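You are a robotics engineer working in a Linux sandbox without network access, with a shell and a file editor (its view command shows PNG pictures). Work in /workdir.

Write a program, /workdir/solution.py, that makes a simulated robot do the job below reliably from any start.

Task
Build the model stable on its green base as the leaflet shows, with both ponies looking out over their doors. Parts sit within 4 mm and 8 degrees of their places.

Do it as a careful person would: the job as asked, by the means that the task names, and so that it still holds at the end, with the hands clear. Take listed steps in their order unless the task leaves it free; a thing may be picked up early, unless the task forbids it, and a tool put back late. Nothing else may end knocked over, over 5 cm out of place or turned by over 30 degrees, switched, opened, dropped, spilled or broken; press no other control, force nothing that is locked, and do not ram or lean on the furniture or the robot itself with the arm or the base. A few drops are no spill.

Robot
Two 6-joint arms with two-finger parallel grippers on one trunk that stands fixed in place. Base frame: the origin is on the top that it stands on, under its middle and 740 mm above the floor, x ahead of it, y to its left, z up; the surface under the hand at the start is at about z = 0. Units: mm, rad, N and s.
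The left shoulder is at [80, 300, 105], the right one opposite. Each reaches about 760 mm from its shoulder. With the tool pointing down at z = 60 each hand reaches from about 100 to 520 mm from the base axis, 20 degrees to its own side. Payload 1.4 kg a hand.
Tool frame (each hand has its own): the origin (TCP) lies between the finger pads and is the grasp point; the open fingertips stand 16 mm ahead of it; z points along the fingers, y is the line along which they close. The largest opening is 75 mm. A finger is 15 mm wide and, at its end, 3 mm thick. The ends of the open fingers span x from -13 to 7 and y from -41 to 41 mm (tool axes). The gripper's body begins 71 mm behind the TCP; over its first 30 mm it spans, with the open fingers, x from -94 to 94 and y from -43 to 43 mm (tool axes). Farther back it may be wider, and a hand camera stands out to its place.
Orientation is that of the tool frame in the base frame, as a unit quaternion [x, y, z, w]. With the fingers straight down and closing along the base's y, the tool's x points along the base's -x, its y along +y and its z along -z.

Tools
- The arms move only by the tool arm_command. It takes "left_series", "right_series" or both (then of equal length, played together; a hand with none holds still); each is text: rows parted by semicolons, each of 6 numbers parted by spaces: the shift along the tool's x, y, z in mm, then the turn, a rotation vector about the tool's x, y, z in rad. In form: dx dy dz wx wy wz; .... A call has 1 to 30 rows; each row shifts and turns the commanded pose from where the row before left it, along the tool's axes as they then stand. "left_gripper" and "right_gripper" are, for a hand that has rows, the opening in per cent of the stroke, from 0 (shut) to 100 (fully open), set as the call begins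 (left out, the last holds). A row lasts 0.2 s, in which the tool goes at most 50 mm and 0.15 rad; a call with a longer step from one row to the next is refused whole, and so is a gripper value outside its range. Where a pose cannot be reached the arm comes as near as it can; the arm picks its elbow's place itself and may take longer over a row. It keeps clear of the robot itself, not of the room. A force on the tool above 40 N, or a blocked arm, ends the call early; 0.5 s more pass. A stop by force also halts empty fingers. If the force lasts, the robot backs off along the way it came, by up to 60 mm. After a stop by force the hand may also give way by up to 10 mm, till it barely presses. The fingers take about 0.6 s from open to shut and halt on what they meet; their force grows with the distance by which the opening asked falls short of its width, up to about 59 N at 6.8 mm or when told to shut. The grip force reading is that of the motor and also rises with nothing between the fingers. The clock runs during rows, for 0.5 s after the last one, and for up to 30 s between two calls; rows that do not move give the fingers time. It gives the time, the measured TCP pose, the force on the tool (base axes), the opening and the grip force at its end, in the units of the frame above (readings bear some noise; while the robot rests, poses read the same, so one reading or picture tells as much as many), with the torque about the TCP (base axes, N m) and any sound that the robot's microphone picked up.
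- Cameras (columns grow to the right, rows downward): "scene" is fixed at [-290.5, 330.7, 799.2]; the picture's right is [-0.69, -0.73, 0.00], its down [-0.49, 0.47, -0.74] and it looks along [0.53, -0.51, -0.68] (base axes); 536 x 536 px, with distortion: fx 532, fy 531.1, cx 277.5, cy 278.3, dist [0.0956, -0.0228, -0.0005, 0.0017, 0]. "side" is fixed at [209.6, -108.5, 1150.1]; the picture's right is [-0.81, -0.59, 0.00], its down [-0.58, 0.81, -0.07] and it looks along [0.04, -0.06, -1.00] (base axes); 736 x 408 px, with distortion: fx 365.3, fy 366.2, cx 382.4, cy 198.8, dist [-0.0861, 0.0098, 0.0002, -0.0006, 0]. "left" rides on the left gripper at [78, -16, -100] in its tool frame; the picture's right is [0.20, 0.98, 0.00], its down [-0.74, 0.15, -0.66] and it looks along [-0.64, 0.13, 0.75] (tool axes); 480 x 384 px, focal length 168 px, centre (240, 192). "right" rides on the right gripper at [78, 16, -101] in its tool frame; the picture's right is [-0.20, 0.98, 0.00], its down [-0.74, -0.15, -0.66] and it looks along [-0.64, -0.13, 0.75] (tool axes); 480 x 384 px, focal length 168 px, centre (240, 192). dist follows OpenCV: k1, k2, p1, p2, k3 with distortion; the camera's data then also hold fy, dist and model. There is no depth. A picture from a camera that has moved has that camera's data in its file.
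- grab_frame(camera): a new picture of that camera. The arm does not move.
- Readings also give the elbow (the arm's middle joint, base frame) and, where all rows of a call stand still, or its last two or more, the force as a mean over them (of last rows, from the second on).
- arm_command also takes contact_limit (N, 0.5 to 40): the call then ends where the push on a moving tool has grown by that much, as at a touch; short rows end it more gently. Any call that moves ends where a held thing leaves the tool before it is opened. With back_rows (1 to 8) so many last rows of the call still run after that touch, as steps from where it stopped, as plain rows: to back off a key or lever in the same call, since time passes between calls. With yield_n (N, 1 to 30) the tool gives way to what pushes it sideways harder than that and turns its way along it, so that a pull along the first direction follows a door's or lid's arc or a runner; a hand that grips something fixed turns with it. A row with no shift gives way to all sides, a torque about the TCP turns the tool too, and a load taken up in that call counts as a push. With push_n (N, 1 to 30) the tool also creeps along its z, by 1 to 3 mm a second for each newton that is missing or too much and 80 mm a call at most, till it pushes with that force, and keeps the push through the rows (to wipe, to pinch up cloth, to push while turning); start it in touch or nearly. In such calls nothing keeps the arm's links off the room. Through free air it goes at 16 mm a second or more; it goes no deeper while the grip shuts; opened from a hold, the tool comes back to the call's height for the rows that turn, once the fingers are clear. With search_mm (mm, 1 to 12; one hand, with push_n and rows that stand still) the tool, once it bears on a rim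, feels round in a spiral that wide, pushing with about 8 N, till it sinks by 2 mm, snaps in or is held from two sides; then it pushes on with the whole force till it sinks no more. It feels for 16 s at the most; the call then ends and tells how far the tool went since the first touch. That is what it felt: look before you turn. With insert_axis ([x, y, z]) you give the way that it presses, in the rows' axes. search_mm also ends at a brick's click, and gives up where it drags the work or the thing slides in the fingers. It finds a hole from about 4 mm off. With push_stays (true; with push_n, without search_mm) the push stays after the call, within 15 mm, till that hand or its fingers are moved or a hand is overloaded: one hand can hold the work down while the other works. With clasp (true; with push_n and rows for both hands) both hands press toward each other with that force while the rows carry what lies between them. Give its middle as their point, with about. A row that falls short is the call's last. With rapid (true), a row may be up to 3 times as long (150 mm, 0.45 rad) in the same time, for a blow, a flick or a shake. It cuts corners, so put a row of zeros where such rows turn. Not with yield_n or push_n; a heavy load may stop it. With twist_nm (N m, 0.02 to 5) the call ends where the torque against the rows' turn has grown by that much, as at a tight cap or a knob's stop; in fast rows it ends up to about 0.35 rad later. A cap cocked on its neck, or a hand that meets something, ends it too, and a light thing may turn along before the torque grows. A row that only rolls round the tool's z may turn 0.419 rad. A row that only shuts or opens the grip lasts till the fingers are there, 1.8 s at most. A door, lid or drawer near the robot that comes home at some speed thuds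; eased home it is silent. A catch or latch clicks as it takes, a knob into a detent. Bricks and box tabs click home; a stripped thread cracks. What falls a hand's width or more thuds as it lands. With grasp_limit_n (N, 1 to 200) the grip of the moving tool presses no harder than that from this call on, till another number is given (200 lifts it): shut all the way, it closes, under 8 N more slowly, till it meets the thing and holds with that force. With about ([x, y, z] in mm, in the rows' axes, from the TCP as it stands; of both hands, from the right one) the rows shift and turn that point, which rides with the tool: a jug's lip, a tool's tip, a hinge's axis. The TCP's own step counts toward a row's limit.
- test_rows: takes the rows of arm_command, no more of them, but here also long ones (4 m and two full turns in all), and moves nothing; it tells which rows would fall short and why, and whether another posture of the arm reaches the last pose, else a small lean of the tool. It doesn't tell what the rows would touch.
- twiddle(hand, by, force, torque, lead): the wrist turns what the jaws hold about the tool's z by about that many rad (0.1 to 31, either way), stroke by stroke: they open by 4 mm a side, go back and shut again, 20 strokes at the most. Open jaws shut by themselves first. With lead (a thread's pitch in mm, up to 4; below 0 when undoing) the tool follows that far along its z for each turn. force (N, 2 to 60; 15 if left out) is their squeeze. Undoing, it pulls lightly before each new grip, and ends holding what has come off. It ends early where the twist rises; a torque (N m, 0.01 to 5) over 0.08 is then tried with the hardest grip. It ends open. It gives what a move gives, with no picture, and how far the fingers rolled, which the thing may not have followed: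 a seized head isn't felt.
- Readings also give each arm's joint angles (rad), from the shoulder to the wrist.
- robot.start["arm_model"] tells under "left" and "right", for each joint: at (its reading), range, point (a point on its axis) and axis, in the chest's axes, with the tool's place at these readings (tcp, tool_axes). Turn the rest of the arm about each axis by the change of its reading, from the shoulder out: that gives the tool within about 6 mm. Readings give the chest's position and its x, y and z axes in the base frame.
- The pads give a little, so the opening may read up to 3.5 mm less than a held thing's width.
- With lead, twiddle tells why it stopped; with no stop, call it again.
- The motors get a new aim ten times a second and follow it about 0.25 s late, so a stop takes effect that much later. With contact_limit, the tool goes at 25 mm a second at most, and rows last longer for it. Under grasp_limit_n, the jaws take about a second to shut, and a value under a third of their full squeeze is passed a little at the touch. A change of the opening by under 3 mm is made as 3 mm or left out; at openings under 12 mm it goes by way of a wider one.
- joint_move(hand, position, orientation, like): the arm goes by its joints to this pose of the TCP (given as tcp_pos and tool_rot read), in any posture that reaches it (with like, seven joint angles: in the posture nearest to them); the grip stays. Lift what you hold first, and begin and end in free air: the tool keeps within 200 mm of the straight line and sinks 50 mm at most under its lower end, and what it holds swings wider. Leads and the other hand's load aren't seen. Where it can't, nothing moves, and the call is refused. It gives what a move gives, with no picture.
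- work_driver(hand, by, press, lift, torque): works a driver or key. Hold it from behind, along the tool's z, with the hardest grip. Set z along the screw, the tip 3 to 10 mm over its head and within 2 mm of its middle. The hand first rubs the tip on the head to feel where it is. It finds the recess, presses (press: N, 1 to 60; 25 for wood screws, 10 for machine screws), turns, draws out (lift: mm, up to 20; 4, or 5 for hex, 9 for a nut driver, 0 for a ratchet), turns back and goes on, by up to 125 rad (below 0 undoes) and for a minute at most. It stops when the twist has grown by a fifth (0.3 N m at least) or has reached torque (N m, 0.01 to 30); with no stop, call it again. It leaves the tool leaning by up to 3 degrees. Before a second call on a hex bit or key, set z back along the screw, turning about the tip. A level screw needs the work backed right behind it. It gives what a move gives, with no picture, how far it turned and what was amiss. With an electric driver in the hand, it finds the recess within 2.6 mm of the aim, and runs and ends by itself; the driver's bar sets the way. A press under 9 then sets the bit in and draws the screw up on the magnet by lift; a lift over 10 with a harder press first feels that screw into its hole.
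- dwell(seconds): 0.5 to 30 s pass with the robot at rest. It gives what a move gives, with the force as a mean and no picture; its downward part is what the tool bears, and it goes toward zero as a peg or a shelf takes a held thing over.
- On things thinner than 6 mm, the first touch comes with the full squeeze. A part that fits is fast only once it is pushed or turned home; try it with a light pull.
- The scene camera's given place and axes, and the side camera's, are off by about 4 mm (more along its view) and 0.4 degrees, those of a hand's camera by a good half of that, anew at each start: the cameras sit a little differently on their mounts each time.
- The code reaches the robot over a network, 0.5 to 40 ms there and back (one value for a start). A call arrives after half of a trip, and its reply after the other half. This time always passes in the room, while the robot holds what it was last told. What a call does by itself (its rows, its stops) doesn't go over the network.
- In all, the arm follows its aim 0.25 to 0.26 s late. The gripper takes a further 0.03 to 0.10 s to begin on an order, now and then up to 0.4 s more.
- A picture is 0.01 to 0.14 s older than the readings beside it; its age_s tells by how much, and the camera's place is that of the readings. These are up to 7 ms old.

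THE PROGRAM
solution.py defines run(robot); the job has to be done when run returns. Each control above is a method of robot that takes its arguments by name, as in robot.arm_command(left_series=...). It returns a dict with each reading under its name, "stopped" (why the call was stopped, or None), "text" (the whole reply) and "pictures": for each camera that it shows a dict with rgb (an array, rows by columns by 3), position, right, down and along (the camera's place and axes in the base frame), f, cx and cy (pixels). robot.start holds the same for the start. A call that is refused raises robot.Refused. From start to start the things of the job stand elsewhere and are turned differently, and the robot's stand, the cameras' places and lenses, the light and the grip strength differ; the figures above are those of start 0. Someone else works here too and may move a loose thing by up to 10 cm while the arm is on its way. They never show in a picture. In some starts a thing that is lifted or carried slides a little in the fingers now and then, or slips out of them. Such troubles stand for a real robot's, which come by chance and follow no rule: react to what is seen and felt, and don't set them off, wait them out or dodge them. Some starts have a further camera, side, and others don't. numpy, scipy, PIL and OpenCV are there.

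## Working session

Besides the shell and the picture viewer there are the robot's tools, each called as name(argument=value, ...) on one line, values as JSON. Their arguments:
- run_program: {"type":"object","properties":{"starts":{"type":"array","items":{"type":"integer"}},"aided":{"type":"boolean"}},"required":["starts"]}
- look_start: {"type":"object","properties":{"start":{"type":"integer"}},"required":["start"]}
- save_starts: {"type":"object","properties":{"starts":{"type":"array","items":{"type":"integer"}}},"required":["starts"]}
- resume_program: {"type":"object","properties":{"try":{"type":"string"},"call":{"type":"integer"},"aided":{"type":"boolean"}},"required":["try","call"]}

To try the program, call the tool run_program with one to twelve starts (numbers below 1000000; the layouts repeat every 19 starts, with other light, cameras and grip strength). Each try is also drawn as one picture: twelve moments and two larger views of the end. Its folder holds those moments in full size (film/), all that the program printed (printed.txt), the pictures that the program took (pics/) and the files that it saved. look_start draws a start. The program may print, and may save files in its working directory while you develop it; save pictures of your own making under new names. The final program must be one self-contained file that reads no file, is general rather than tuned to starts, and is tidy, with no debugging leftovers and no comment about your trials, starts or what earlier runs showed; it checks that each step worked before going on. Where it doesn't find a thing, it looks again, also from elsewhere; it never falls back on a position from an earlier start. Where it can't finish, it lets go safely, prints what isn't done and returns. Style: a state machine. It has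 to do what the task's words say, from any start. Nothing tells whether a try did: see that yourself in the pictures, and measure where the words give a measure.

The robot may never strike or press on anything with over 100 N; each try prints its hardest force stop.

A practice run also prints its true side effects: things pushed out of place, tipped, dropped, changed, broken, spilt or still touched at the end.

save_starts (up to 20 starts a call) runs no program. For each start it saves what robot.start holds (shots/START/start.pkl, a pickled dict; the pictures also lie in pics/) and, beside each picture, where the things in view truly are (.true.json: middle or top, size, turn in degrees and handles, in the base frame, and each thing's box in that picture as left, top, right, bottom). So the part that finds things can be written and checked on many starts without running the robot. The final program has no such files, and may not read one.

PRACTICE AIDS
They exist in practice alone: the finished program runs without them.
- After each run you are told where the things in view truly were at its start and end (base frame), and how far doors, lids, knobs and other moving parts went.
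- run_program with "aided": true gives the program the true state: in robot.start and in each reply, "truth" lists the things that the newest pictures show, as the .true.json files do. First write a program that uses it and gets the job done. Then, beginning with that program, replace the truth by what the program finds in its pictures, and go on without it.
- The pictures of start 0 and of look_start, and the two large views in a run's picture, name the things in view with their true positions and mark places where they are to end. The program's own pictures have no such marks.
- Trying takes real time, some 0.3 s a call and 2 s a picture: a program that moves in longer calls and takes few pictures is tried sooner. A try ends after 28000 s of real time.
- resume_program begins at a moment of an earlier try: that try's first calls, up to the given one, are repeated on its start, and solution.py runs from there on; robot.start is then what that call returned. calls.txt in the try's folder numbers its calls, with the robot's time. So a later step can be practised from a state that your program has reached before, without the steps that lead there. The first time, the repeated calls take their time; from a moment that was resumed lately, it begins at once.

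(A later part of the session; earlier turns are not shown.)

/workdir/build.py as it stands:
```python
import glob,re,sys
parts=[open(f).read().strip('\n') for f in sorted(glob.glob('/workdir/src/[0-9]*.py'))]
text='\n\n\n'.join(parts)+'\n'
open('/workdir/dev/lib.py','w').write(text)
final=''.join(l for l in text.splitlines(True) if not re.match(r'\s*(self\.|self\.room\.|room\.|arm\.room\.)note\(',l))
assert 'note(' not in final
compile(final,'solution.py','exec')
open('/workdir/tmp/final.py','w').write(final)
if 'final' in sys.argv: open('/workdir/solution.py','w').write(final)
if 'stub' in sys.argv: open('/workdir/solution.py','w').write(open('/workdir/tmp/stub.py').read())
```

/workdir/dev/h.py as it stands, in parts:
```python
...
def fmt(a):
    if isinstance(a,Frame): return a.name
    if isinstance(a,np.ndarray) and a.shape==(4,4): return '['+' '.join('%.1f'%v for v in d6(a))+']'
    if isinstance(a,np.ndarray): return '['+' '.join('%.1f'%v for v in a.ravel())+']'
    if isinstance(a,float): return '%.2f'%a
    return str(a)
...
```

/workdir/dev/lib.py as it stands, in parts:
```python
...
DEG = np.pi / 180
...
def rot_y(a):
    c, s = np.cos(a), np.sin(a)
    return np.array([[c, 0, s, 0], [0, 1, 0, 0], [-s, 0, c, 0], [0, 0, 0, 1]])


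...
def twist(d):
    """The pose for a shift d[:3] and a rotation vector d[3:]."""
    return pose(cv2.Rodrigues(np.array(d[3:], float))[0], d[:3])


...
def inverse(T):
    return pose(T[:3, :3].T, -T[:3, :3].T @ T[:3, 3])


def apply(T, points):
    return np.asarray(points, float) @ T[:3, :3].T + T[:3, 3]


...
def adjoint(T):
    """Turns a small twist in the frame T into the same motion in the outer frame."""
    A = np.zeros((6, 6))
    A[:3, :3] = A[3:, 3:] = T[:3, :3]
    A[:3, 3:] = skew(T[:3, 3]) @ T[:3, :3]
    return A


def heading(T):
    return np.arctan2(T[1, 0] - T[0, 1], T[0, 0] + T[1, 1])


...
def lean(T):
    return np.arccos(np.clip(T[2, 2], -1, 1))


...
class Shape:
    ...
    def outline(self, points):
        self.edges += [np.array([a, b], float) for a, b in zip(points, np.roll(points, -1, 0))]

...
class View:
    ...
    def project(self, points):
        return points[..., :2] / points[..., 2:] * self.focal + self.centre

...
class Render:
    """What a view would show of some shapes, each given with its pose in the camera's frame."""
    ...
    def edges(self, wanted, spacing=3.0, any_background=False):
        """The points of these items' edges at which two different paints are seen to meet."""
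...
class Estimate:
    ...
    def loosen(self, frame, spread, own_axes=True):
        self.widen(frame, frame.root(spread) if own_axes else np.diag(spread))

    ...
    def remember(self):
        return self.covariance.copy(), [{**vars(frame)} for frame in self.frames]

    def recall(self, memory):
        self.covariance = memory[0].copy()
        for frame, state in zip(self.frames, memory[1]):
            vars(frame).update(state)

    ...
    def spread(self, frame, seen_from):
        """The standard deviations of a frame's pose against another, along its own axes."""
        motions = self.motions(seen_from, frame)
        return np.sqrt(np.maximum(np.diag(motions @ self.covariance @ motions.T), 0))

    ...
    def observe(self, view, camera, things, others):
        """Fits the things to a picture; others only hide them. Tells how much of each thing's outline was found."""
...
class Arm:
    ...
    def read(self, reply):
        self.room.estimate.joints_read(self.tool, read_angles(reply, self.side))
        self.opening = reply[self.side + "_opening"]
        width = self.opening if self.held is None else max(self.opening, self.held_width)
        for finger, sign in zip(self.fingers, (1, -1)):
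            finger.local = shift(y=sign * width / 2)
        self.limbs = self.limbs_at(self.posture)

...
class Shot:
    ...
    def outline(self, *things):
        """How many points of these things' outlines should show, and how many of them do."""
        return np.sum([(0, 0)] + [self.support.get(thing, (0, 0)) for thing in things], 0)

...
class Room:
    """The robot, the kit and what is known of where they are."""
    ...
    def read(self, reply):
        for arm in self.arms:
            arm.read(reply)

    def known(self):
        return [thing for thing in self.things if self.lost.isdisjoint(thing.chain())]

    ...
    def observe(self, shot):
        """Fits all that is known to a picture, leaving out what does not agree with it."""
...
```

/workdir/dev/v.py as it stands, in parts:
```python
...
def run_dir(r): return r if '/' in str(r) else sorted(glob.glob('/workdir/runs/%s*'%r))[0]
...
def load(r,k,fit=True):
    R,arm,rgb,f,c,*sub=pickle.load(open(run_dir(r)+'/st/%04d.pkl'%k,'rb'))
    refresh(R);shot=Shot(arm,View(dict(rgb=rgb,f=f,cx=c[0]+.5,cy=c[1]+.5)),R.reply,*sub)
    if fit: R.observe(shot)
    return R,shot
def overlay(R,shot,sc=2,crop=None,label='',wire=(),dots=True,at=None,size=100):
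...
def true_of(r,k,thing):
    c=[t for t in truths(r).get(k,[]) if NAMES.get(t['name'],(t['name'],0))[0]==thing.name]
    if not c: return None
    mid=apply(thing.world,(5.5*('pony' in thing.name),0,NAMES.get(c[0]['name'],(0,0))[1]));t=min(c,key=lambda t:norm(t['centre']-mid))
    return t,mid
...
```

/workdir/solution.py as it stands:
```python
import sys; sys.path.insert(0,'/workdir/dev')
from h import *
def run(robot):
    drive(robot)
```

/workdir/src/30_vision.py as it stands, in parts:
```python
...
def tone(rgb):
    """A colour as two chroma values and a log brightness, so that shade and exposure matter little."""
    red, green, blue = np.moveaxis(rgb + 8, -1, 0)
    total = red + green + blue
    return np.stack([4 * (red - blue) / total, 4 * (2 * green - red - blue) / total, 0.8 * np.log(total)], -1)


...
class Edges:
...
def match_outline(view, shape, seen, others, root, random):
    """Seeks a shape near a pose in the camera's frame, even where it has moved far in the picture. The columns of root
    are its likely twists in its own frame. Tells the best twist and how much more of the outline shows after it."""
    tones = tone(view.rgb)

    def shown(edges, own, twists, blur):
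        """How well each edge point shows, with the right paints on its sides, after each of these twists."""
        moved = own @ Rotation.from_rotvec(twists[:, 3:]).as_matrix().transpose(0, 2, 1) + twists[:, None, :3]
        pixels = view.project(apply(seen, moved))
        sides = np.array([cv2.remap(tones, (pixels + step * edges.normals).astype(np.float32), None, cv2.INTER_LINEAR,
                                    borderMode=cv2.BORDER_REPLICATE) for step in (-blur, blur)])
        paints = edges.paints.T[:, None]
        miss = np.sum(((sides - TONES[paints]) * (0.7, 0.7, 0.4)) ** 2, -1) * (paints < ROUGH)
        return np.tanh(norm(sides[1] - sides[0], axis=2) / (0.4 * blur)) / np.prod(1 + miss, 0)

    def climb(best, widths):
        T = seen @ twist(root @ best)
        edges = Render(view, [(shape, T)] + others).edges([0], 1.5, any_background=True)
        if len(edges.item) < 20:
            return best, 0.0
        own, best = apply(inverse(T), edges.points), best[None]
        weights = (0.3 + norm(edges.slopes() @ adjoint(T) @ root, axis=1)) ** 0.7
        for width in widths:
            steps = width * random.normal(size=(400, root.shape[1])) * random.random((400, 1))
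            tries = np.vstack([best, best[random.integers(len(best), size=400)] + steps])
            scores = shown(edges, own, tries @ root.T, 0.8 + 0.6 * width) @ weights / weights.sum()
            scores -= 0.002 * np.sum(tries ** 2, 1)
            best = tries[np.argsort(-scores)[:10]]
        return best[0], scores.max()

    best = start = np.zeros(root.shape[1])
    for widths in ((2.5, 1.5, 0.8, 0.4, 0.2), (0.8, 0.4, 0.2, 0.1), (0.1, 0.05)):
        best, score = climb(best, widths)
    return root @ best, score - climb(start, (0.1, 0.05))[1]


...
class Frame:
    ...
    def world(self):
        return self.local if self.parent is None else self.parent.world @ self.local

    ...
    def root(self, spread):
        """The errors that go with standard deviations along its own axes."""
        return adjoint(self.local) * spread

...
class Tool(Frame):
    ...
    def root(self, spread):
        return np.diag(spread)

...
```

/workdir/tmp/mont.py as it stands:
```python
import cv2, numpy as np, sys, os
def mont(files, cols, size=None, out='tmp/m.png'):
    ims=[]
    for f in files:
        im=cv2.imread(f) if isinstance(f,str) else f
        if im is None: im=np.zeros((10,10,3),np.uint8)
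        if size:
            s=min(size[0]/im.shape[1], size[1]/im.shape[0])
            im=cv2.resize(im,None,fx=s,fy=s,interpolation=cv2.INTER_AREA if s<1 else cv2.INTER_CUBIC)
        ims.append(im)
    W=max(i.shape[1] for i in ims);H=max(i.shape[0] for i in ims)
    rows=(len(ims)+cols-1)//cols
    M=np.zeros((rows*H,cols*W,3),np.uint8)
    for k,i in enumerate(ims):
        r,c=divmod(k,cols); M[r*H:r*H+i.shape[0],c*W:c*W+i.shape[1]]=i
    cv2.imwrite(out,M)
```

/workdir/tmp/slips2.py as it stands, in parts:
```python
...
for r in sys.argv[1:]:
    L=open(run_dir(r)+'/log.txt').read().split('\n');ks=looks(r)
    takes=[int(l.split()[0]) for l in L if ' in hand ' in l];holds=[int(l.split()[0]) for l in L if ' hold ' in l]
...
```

```bash
cd /workdir; cat > tmp/a.py <<'E'
from v import *
ims=[]
for r,k0,k in (('035_start234',1037,1041),('035_start242',902,906)):
    R,shot=load(r,k,fit=False);arm=shot.arm;t=R.vane
    ch=[l for l in open(run_dir(r)+'/log.txt') if l.startswith('%d TRACK'%k)][0];c=np.array(ch.split('[')[1].split(']')[0].split(),float)*[1,1,1,DEG,DEG,DEG]
    after=t.local.copy();before=after@inverse(twist(c))
    for T in (before,after):
        t.local=T;back=inverse(arm.camera.world)
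        e=Render(shot.view,[(t.shape,back@t.world)]+[(o.shape,back@o.world) for o in R.known()+arm.fingers+[R.table] if o is not t]).edges([0],1.5,any_background=True)
        u,v=shot.view.project(apply(back@t.world,(0,0,25))).astype(int);x,y=u-20,v-42;sc=9
        im=cv2.resize(shot.view.rgb[y:y+84,x:x+40,::-1].astype('u1'),None,fx=sc,fy=sc,interpolation=cv2.INTER_CUBIC)
        for p in shot.view.project(e.points): cv2.circle(im,tuple(np.round((p-(x,y)+.5)*sc-.5).astype(int).tolist()),2,(255,0,255),-1)
        ims.append(im)
mont(ims,4)
E
./r tmp/a.py
```

```text
(no output)
```

View /workdir/tmp/m.png

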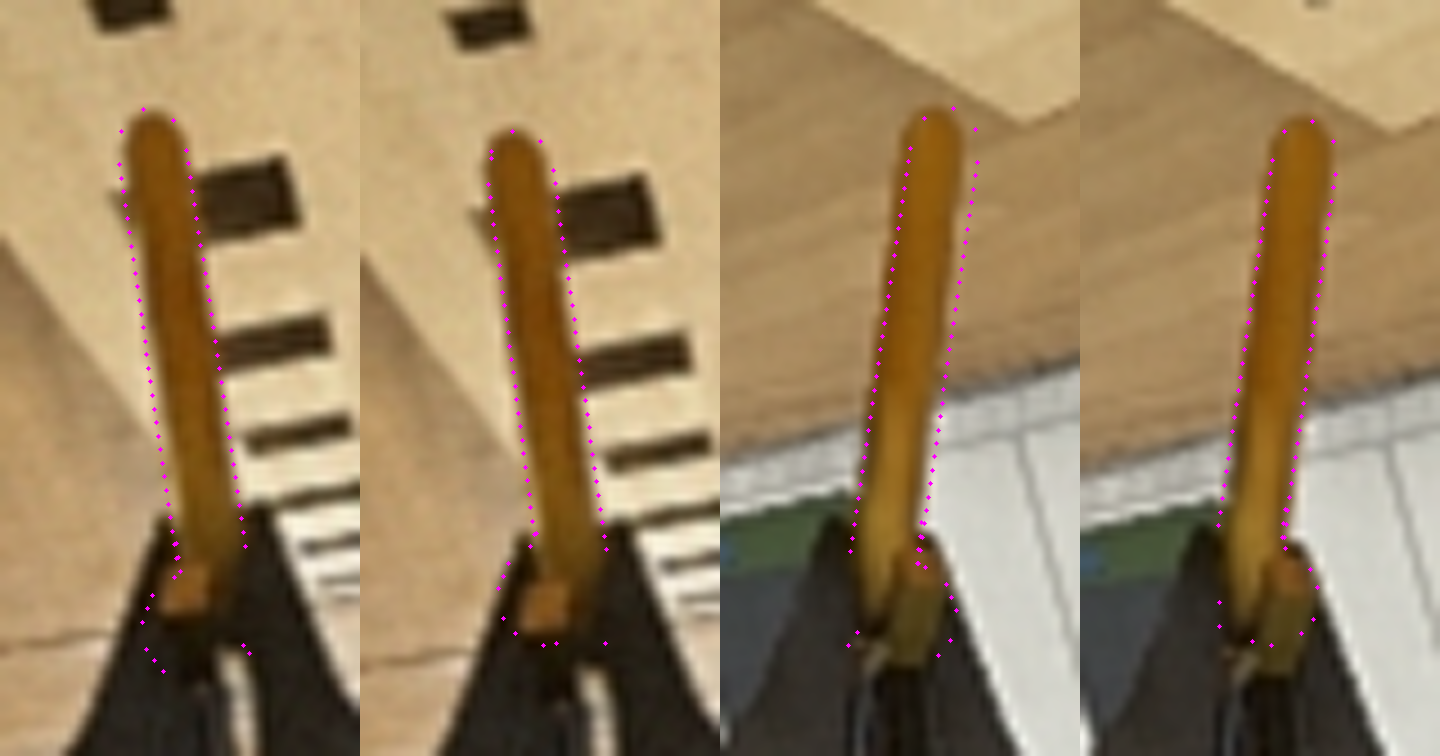

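```bash
cd /workdir; cp -r src tmp/src_035; cat > tmp/a.py <<'E'
from v import *
Room.note=lambda *a:0
for r in ('035_start235','035_start232','035_start242'):
    Lg=open(run_dir(r)+'/log.txt').read().split('\n')
    for l in Lg:
        if ' in hand post' in l or (r.endswith('235') and ' righted' in l and 300<int(l.split()[0])<340):
            k=int(l.split()[0]);R,shot=load(r,k,fit=False);t=shot.arm.held;mem=R.estimate.remember();x=true_of(r,k,t)
            if x is None: continue
            out=[]
            for s in (0,0.03,0.1):
                R.estimate.recall(mem);R.estimate.loosen(t,(0,0,0,0,0,s));R.observe(shot)
                out.append('%.1f (%d/%d sd %.1f)'%((heading(t.world)/DEG-x[0]['yaw']+45)%90-45,*shot.outline(t)[::-1],R.estimate.spread(t,shot.arm.tool)[5]/DEG))
            print(r,k,l.split('opening')[-1][:6] if 'opening' in l else '','tilt',x[0]['tilt'],*out)
E
./r tmp/a.py; grep -h "^[0-9]* opening 1[678]" runs/0{26,29,35}*/log.txt | awk '{print $3}' | sort | uniq -c | tr '\n' ' '
```

```text
035_start235 232  17.3 tilt 1 0.5 (89/93 sd 0.7) 0.2 (88/92 sd 1.1) -0.6 (89/91 sd 1.4)
035_start235 281  17.3 tilt 1 0.3 (90/100 sd 0.7) 0.1 (90/100 sd 1.1) 0.0 (90/100 sd 1.3)
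035_start235 306  tilt 1 -1.9 (116/123 sd 0.3) -2.4 (110/118 sd 0.5) -2.5 (112/120 sd 0.5)
035_start235 325  tilt 1 -3.3 (121/125 sd 0.2) -3.5 (118/124 sd 0.5) -3.5 (118/124 sd 0.5)
035_start235 337  tilt 1 -3.2 (117/123 sd 0.2) -3.3 (117/123 sd 0.5) -3.3 (117/123 sd 0.5)
035_start235 461  17.3 tilt 1 0.5 (99/108 sd 0.7) 0.1 (100/108 sd 0.9) -0.4 (102/108 sd 1.0)
035_start235 502  17.0 tilt 1 0.1 (92/103 sd 0.7) -0.4 (95/103 sd 1.1) -1.0 (95/102 sd 1.2)
035_start235 538  17.3 tilt 1 0.1 (97/102 sd 0.7) -0.5 (98/102 sd 1.2) -0.4 (96/101 sd 2.0)
035_start235 573  17.3 tilt 1 -0.0 (99/108 sd 0.8) -0.6 (99/108 sd 1.2) -1.4 (100/108 sd 1.5)
035_start235 611  17.0 tilt 0 -0.3 (119/137 sd 0.6) -0.8 (119/136 sd 0.8) -1.0 (119/135 sd 0.8)
035_start232 185  17.4 tilt 1 -1.0 (87/95 sd 0.7) -1.3 (87/95 sd 1.0) -1.6 (87/95 sd 1.2)
035_start232 218  17.4 tilt 1 0.1 (89/99 sd 0.7) 0.3 (89/99 sd 1.0) 0.5 (88/99 sd 1.2)
035_start232 252  17.1 tilt 0 -0.2 (93/101 sd 0.7) -0.0 (92/101 sd 1.1) 0.1 (93/102 sd 1.2)
035_start232 287  17.1 tilt 0 0.0 (95/102 sd 0.7) -0.2 (95/102 sd 1.2) -0.6 (95/102 sd 1.4)
035_start232 322  17.1 tilt 1 0.1 (99/105 sd 0.7) -0.2 (99/105 sd 1.1) -0.1 (99/105 sd 1.3)
035_start232 358  17.1 tilt 0 0.0 (110/127 sd 0.6) 0.1 (110/127 sd 0.8) 0.1 (110/127 sd 0.8)
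035_start242 175  17.2 tilt 11 0.4 (78/82 sd 0.8) 0.6 (78/82 sd 1.4) 0.5 (77/82 sd 2.0)
035_start242 208  17.2 tilt 1 0.8 (94/106 sd 0.7) 1.3 (97/107 sd 1.1) 1.9 (94/105 sd 1.3)
035_start242 240  17.2 tilt 1 0.2 (96/104 sd 0.7) 0.8 (99/106 sd 1.1) 2.0 (98/106 sd 1.3)
035_start242 273  17.2 tilt 1 0.6 (95/102 sd 0.8) 1.3 (97/102 sd 1.2) 2.6 (101/104 sd 1.3)
035_start242 307  17.2 tilt 1 0.0 (97/104 sd 0.8) 0.6 (99/102 sd 1.2) 1.4 (99/102 sd 1.4)
035_start242 339  16.8 tilt 1 2.3 (100/126 sd 0.7) 3.6 (111/133 sd 1.0) 5.0 (122/136 sd 0.9)
      4 16.0       2 16.1       4 16.2       1 16.8       3 17.0      30 17.1      20 17.2      19 17.3      10 17.4 
```

```bash
cd /workdir; cat > tmp/a.py <<'E'
import glob,re,numpy as np
rows=[]
for d in sorted(glob.glob('runs/0[23]*_start*/log.txt')):
    if int(d[5:8])<29: continue
    cur=None;att=[]
    for l in open(d):
        w=l.split()
        if len(w)<2: continue
        if w[1]=='=====': cur=(w[2],'True' in l);att=[]
        if cur and cur[0] in('wall','divider','door'):
            if w[1]=='hold': att=[]
            if w[1] in('dip','push','righted'): att.append((w[1],np.array(re.findall(r'\[(.*?)\]',l)[0].split(),float),float(w[-1])))
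            if w[1] in('RETRY','lower') and att:
                p=[a for a in att if a[0]=='push'];r=[a for a in att if a[0]=='righted']
                rows.append((d[5:17],w[0],cur,w[1],len(p),p[-1][1] if p else None,r[-1][1:] if r else None));att=[]
ok=[r for r in rows if r[3]=='lower']
print(len(rows),len(ok))
for s in (True,False):
    Z=np.array([r[5] for r in ok if r[2][1]==s]);print(s,len(Z),'z last push',np.percentile(Z[:,2],[0,5,50,90,95,100]),'tries',np.bincount([r[4] for r in ok if r[2][1]==s]))
for r in rows:
    if r[3]!='lower' or r[4]==4 or r[5][2]>-4.5: print(*r)
E
python tmp/a.py | cut -c1-170 | head -50
```

```text
Traceback (most recent call last):
  File "/workdir/tmp/a.py", line 12, in <module>
    if w[1] in('dip','push','righted'): att.append((w[1],np.array(re.findall(r'\[(.*?)\]',l)[0].split(),float),float(w[-1])))
                                                                                                               ~~~~~^^^^^^^
ValueError: could not convert string to float: '0.0]'
```

```bash
cd /workdir; sed -i "s/,float(w\[-1\])))/,w[-1]))/" tmp/a.py; python tmp/a.py | cut -c1-170 | head -50
```

```text
118 103
True 95 z last push [-12.2   -9.32  -4.8   -2.68  -2.17  -0.9 ] tries [ 0 80  6  3  6]
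False 8 z last push [-6.8   -6.555 -4.    -2.77  -2.735 -2.7  ] tries [0 8]
029_start114 388 ('divider', True) lower 1 [-1.7 -0.4 -4.4 -0.6] (array([-1.9, -0.6, -9.2, -0.8]), '0.1]')
029_start114 431 ('wall', True) lower 1 [-1.  -1.1 -2.8 -1.3] (array([-2.1,  0.2, -8.7,  0.2]), '0.0]')
029_start114 472 ('wall', True) lower 1 [-1.3  0.6 -3.   0.7] (array([ -0.6,  -0.1, -10.3,  -0.3]), '-0.1]')
029_start114 596 ('door', True) lower 1 [-1.1  0.9 -3.1  0.6] (array([ -1.6,   0.3, -11.1,   0.2]), '-0.1]')
029_start114 634 ('door', True) lower 1 [-2.6  0.1 -4.   0.2] (array([-3.2, -0.6, -7.9, -0. ]), '-0.3]')
029_start116 486 ('divider', True) lower 1 [-3.2  2.5 -2.9  2.3] (array([ -2.6,  -0.2, -11. ,   0.2]), '-0.2]')
029_start116 524 ('wall', True) RETRY 1 [ 0.3 -1.2 -4.8 -1.7] (array([ 3.7,  6.5, -4.5,  6.9]), '0.3]')
029_start116 540 ('wall', True) lower 1 [-2.  -0.7 -4.3 -0.4] (array([-1.7,  4.3, -7.2,  4.9]), '0.3]')
029_start116 584 ('wall', True) lower 1 [-0.3  0.9 -2.9  1.3] (array([-1.9, -0.8, -5.5, -1.5]), '-0.4]')
029_start116 629 ('wall', True) lower 1 [-3.2 -2.7 -4.1 -2.6] (array([ -2.7,  -0.9, -11.9,  -0.7]), '-0.1]')
029_start116 675 ('wall', True) lower 1 [-5.8  0.2 -2.3 -0. ] (array([-3.4,  0.3, -8.5,  0.5]), '-0.1]')
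029_start116 719 ('door', True) lower 1 [ 0.5 -0.7 -2.8  0.2] (array([ -0.9,  -0.3, -10.5,  -0.5]), '-0.1]')
029_start118 438 ('wall', True) lower 1 [-4.  -0.1 -3.7  0.2] (array([-3. ,  2. , -7.3,  2.3]), '0.2]')
029_start118 484 ('wall', True) lower 1 [-1.8 -0.9 -3.3 -1.1] (array([ -1.1,  -0.4, -10.6,  -1. ]), '-0.3]')
029_start118 530 ('wall', True) lower 1 [-1.  -0.7 -4.1 -0.1] (array([-2.2,  2.7, -8.8,  2.8]), '-0.0]')
029_start118 655 ('door', True) lower 1 [-3.6  2.4 -3.2  2.6] (array([-2.4,  0.7, -8.3,  0.9]), '-0.1]')
030_start191 474 ('divider', True) lower 1 [-2.6  3.  -2.2  2.6] (array([ -2. ,  -2.1, -10.1,  -1.3]), '-0.5]')
030_start191 523 ('wall', True) lower 1 [-0.2 -1.4 -3.5 -1.8] (array([ 0.9,  1.2, -8.6,  1.1]), '-0.1]')
030_start191 571 ('wall', True) lower 1 [-1.3  1.3 -3.5  1.3] (array([ -0. ,  -0.9, -12.3,  -1.2]), '-0.2]')
030_start191 613 ('wall', False) RETRY 1 [ 3.6 -0.3 -3.6 -0.1] (array([ 2.1, -0.6, -0.3, -0.1]), '-0.3]')
030_start191 629 ('wall', False) lower 1 [ 2.7  0.1 -2.7  0.9] (array([  2.6,  -0.3, -15.5,  -0.4]), '0.1]')
030_start191 672 ('wall', True) RETRY 1 [-3.5 -5.6 -2.2 -5.2] (array([-5.3, -4.8,  2.3, -4.7]), '-0.1]')
030_start191 684 ('wall', True) RETRY 1 [-3.2 -3.2 -0.4 -3.8] (array([-2.6, -0.7, -1.7, -0.7]), '-0.0]')
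030_start191 700 ('wall', True) RETRY 1 [-1.9 -0.2 -2.  -0.1] (array([-2.8, -0.8, -1.7, -0.6]), '-0.2]')
030_start191 710 ('wall', True) RETRY 1 [-3.1 -1.5 -2.2 -1.6] (array([-3.5, -0.9, -1.9, -0.9]), '-0.0]')
030_start191 722 ('wall', True) RETRY 1 [-3.4  0.5 -1.8  0.8] (array([-4.2,  0.4, -1.8,  0.2]), '0.1]')
030_start191 740 ('wall', True) lower 1 [-3.4  0.6 -4.4 -0. ] (array([-4. ,  0.9, -9.9,  0.3]), '-0.4]')
030_start191 779 ('wall', False) lower 1 [-1.1 -0.9 -3.5 -0.9] (array([ -1. ,   0.7, -14. ,   0.5]), '0.1]')
030_start191 820 ('wall', True) lower 1 [-7.3 -2.1 -1.  -2.4] (array([-3. , -1.4, -7.1, -0.9]), '-0.3]')
030_start191 864 ('door', True) RETRY 1 [-1.3 -2.3 -2.8 -2.1] (array([-1.9, -2.1, -4.6, -3.4]), '-0.7]')
030_start193 447 ('divider', True) lower 1 [-1.1  1.1 -4.3  0.8] (array([-0.8, -0.4, -9.4, -0.7]), '-0.2]')
030_start193 486 ('wall', False) lower 1 [-0.4 -0.4 -4.3 -0.6] (array([ -0.5,   0.4, -10.9,  -0.2]), '0.3]')
030_start193 529 ('wall', True) lower 1 [-1.6  1.5 -4.   1.7] (array([ -3. ,   0.4, -11.9,   0.7]), '-0.2]')
030_start193 565 ('wall', False) RETRY 1 [ 3.1 -0.3 -4.4  0.2] (array([ 2.4, -0.3, -0.6, -0.1]), '-0.1]')
030_start193 697 ('wall', False) RETRY 1 [ 2.   0.6 -2.4  0.8] (array([ 1.1,  0.3, -0.4,  0.6]), '-0.2]')
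030_start193 709 ('wall', False) lower 1 [ 2.5  0.9 -2.8  0.9] (array([  2.7,  -0.3, -11.7,  -0.6]), '0.1]')
030_start193 746 ('wall', True) lower 1 [-1.6  0.3 -3.4 -0. ] (array([ -1.8,  -0.4, -11.2,   0.2]), '0.3]')
030_start193 840 ('door', True) lower 1 [-5.1  0.3 -1.4  0.6] (array([-3.8,  0. , -8.8,  0.4]), '-0.2]')
030_start195 423 ('divider', True) lower 1 [-0.4 -0.8 -3.4 -1.2] (array([-1.2,  0.4, -9.8,  0.2]), '0.1]')
030_start195 508 ('wall', True) RETRY 1 [-0.4 -3.6  0.3 -3.7] (array([ 0.5,  0. , -1.2,  0.1]), '0.1]')
030_start195 522 ('wall', True) lower 1 [-1.4 -1.5 -2.6 -2.3] (array([ -5.7,  -0. , -11.2,   0.6]), '0.4]')
030_start195 563 ('wall', True) RETRY 1 [-1.4  1.6 -0.4  1.5] (array([ 3.3,  4.8, -0.6,  4.6]), '-0.1]')
030_start195 784 ('wall', True) lower 1 [-6.8  0.9 -2.1  1. ] (array([  0.2,  -0.5, -16.1,  -0.4]), '-0.1]')
030_start196 448 ('divider', True) lower 1 [-2.4  3.1 -3.   3.1] (array([ -2.7,  -0.3, -10.5,  -0.7]), '0.3]')
030_start196 489 ('wall', True) lower 1 [-1.1 -1.1 -4.4 -1. ] (array([ -3.1,  -1. , -11.5,  -0.5]), '0.3]')
030_start196 529 ('wall', True) lower 1 [-0.   1.1 -3.7  2. ] (array([ -1. ,  -0.3, -11.6,  -0.4]), '-0.1]')
030_start196 616 ('wall', False) lower 1 [-0.5 -0.2 -3.7 -0.2] (array([ -0.5,  -0.1, -12.6,  -0.1]), '0.0]')
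```

```bash
cd /workdir; python - <<'E'
import re
def sub(f,a,b,n=1):
    s=open(f).read();assert s.count(a)>=1,(f,a);open(f,'w').write(s.replace(a,b) if n==0 else s.replace(a,b,n))
f='src/30_vision.py'
sub(f,'''    are its likely twists in its own frame. Tells the best twist and how much more of the outline shows after it."""
    tones = tone(view.rgb)

    def shown(edges, own, twists, blur):''','''    are its likely twists in its own frame. Tells the best twist, and how much more of the outline shows after it
    than if the shape had stayed, give or take a pixel sideways."""
    tones = tone(view.rgb)

    def shown(seen, edges, own, twists, blur):''')
sub(f,'''    def climb(best, widths):''','''    def climb(seen, best, widths):''')
sub(f,'''shown(edges, own, tries @ root.T''','''shown(seen, edges, own, tries @ root.T''')
sub(f,'''        best, score = climb(best, widths)
    return root @ best, score - climb(start, (0.1, 0.05))[1]''','''        best, score = climb(seen, best, widths)
    return root @ best, score - max(climb(rot_y(aside / view.focal) @ seen, start, (0.1, 0.05))[1] for aside in (-0.9, 0, 0.9))''')
E
python build.py; cat > tmp/a.py <<'E'
from v import *
Room.note=lambda *a:0
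for r in sys.argv[1:]:
    for l in open(run_dir(r)+'/log.txt'):
        if ' TRACK ' not in l: continue
        k=int(l.split()[0]);R,shot=load(r,k,fit=False);arm=shot.arm;t=arm.held
        if t is None: continue
        c=np.array(l.split('[')[1].split(']')[0].split(),float)*[1,1,1,DEG,DEG,DEG]
        after=t.local.copy();before=after@inverse(twist(c));e=[]
        for T in (after,before):
            t.local=T;x=true_of(r,k,t);e.append('-' if x is None else '%s tilt %.0f/%d'%(fmt((arm.tool.world[:3,:3].T@(x[1]-x[0]['centre']))[[0,2]]),lean(t.world)/DEG,x[0]['tilt']))
        back=inverse(arm.camera.world);root=adjoint(inverse(t.local))*R.SLIDE;root=root[:,root.any(0)]
        ch,g=match_outline(shot.view,t.shape,back@t.world,[(o.shape,back@o.world) for o in R.known()+arm.fingers+[R.table] if o is not t],root,R.estimate.random)
        print(r[9:],' '.join(l.split()[:1]+l.split()[2:]),'new %.2f'%g,'| before',e[1],'after',e[0])
E
./r tmp/a.py 035_start232 035_start234 035_start235 035_start242
```

```text
232 101 grey pony 0.13 [5.9 0.0 -0.2 0.0 2.7 0.0] new 0.12 | before [-0.9 0.3] tilt 0/0 after [-7.9 3.5] tilt 3/0
232 104 grey pony 0.35 [-6.1 -0.0 2.6 0.0 -3.0 0.0] new 0.34 | before [-7.7 5.3] tilt 14/13 after [-1.3 -0.6] tilt 13/13
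232 138 brown pony 0.39 [11.8 -0.1 -2.5 -0.0 -4.7 -0.0] new 0.38 | before [0.2 -3.6] tilt 13/18 after [-7.8 0.1] tilt 12/18
232 146 brown pony 0.37 [-6.6 0.0 -2.9 0.0 1.5 0.0] new 0.32 | before [-10.1 2.5] tilt 2/6 after [-4.3 5.0] tilt 1/6
232 188 post 0.10 [-2.1 0.0 3.4 -0.0 1.9 -0.0] new 0.10 | before [2.1 3.4] tilt 23/22 after [0.8 0.3] tilt 21/22
232 256 post 0.10 [1.3 -0.0 -2.3 0.0 0.2 0.0] new 0.12 | before [-2.8 -0.8] tilt 23/23 after [-0.7 0.9] tilt 23/23
232 290 post 0.09 [-0.8 -0.0 -2.8 -0.0 1.8 -0.0] new 0.09 | before [-3.1 -1.4] tilt 22/23 after [-0.8 0.5] tilt 21/23
232 581 wall 0.19 [3.0 0.0 -5.7 0.0 -2.3 0.0] new 0.19 | before [-4.2 -6.7] tilt 1/2 after [-2.7 -1.0] tilt 3/2
234 71 trough 0.15 [-0.0 -3.4 -0.7 0.6 -0.0 0.0] new 0.16 | before - after -
234 117 brown pony 0.08 [-2.7 0.0 4.3 0.0 2.5 -0.0] new 0.05 | before [-4.3 1.0] tilt 13/14 after [-2.6 -2.7] tilt 15/14
234 182 post 0.09 [-1.5 0.0 1.5 -0.0 1.9 -0.0] new 0.05 | before [0.8 1.6] tilt 23/22 after [0.5 0.1] tilt 21/22
234 292 post 0.18 [-2.0 0.0 -4.0 0.0 1.3 0.0] new 0.17 | before [-3.9 -1.5] tilt 0/0 after [-1.5 1.8] tilt 1/0
234 342 post 0.08 [4.9 0.1 -1.7 0.1 -3.5 -0.0] new 0.08 | before [-1.1 -1.1] tilt 0/2 after [1.2 -1.1] tilt 3/2
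234 486 wall 0.20 [4.3 0.0 -2.5 -0.0 -4.4 -0.0] new 0.20 | before [-2.3 -1.4] tilt 5/9 after [-1.7 1.2] tilt 10/9
234 576 wall 0.18 [1.9 0.0 3.9 0.0 -0.8 0.0] new 0.19 | before [1.3 2.1] tilt 0/0 after [-1.9 -0.3] tilt 1/0
234 722 door 0.12 [-10.4 -0.0 -0.8 -0.0 9.4 0.0] new 0.04 | before [-8.5 -5.5] tilt 8/11 after [-2.5 -5.6] tilt 1/11
234 724 door 0.11 [-6.9 -0.0 -1.1 -0.0 7.1 0.0] new 0.03 | before [-6.7 -2.7] tilt 8/12 after [-3.0 -2.7] tilt 2/12
234 727 door 0.09 [-5.5 -0.0 -0.5 -0.0 8.5 0.0] new 0.06 | before [-4.0 -3.5] tilt 8/11 after [-2.4 -3.5] tilt 2/11
234 1006 roof 0.52 [0.9 -0.0 -5.9 -0.0 -0.6 0.0] new 0.49 | before - after -
234 1041 vane 0.08 [-5.8 0.0 -2.5 0.0 5.4 0.0] new 0.09 | before - after -
234 1277 vane 0.08 [5.3 -0.2 -3.7 -0.1 -4.0 0.0] new 0.03 | before - after -
234 1388 vane 0.10 [2.0 0.0 9.1 -0.3 -4.4 0.1] new 0.10 | before - after -
235 163 grey pony 0.14 [3.1 0.0 1.3 -0.0 -1.7 0.0] new 0.11 | before [-3.1 1.2] tilt 13/14 after [-1.1 -0.2] tilt 14/14
235 198 brown pony 0.08 [-1.0 0.0 6.4 0.0 2.0 0.0] new 0.04 | before [-1.4 1.9] tilt 0/1 after [-2.1 -4.3] tilt 2/1
235 200 brown pony 0.22 [2.9 0.0 -0.3 0.0 -2.0 0.0] new 0.21 | before [-2.8 -2.1] tilt 13/14 after [-1.3 -2.2] tilt 14/14
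242 104 brown pony 0.38 [-1.0 0.0 5.9 0.0 0.4 0.0] new 0.37 | before [0.1 4.0] tilt 1/0 after [-2.6 -1.2] tilt 0/0
242 175 post 0.19 [3.5 -0.0 1.4 -0.0 -11.5 0.0] new 0.19 | before [5.6 -1.9] tilt 1/11 after [-1.6 2.0] tilt 12/11
242 307 post 0.14 [-1.1 0.0 -2.2 0.0 1.9 0.0] new 0.12 | before [-1.9 0.8] tilt 1/1 after [-0.0 2.3] tilt 2/1
242 339 post 0.27 [-1.1 0.0 -0.8 0.0 3.8 0.0] new 0.06 | before [-4.9 3.5] tilt 0/1 after [-2.0 2.9] tilt 4/1
242 906 vane 0.14 [-5.9 0.0 -2.6 0.0 1.7 0.0] new 0.02 | before - after -
```

```bash
cd /workdir; cat > tmp/a.py <<'E'
from v import *
r='035_start232'
ims=[]
for k in (101,104,135,138,140,146):
    R,shot=load(r,k);t=shot.arm.held
    ims.append(overlay(R,shot,4,label=k,at=apply(t.world,(0,0,20)),size=(110,110)))
mont(ims,3)
E
./r tmp/a.py; awk '$1>=135 && $1<=169' runs/035_start232/log.txt | cut -c1-120;  sed -n '/^def pony_shape/,/^$/p' src/20_shapes.py
```

```text
135 in hand brown pony [-0.2 -0.1 -0.3 0.4 0.2 -0.5] 37 36 opening 16.2
135 > place cpu 77 rss 429 t 241
135 set
135 signs [1.0 -1.0]
138 TRACK brown pony 0.39 [11.8 -0.1 -2.5 -0.0 -4.7 -0.0]
138 refit brown pony 0.62 0.68
138 hold [-7.5 -0.6 51.2 -0.5 -174.8 -0.8] 34 24 528 488
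140 hover [5.1 4.4 3.3 3.2] [12.2 5.7 -0.0] top 15.0
142 dip [2.8 4.8 -1.1 3.6] [12.5 5.1 -0.1] top 10.1
144 push [-1.9 0.6 -1.5 -0.4] [12.7 5.3 -0.3] top 10.0
146 TRACK brown pony 0.37 [-6.6 0.0 -2.9 0.0 1.5 0.0]
146 righted [-6.3 -0.5 -0.8 0.2] [0.4 -1.5 -0.7] top -0.6
146 RETRY
148 refit brown pony 0.46 0.72
148 hold [-2.9 -0.2 56.0 -0.4 -174.8 -0.3] 34 28 555 515
150 hover [5.8 4.0 4.2 2.8] [12.1 5.7 -0.0] top 15.8
152 dip [4.0 4.5 -1.3 3.0] [12.6 5.4 0.2] top 10.1
154 push [-4.6 -1.5 -2.8 -2.6] [12.0 4.9 -0.1] top 7.9
154 RETRY
156 refit brown pony 0.87 0.85
156 hold [-1.7 0.4 53.1 -0.3 -175.3 0.4] 34 34 562 498
158 hover [2.9 3.0 6.4 1.9] [12.5 5.2 -0.2] top 17.7
160 dip [4.3 3.8 -2.7 2.7] [12.5 5.5 -0.1] top 8.9
162 push [-0.5 1.2 -4.4 -0.2] [12.5 5.6 0.1] top 7.3
164 righted [-1.5 -0.4 -4.0 0.0] [0.2 -0.3 -0.5] top -3.8
166 lower [-1.5 -0.1 -3.8 0.0] [0.1 -0.5 -0.1] top -3.7
169 > check cpu 84 rss 429 t 284
def pony_shape(coat):
    shape = Shape().box((-29, -14, 0), (29, 14, 6.2), "straw")
    for points in ([(-25, 6, 38), (-25, 6, 53), (-16, 9, 37), (-16, 9, 55), (22, 7, 37), (22, 7, 54)],
                   [(10, 4, 52), (24, 4, 45), (25, 2, 76), (33, 3, 66)], [(29, 3, 77), (31, 3, 65), (47, 2, 62)]):
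        shape.hull(points + [(x, -y, z) for x, y, z in points], coat)
    shape.box((-36, -1.5, 24), (-25, 1.5, 55), "unknown").solid((-24, -9, 6), (23, 9, 56))
    return shape.solid((12, -4, 56), (38, 4, 79)).solid((38, -3.5, 58), (47, 3.5, 70)).done(coat, "straw")
```

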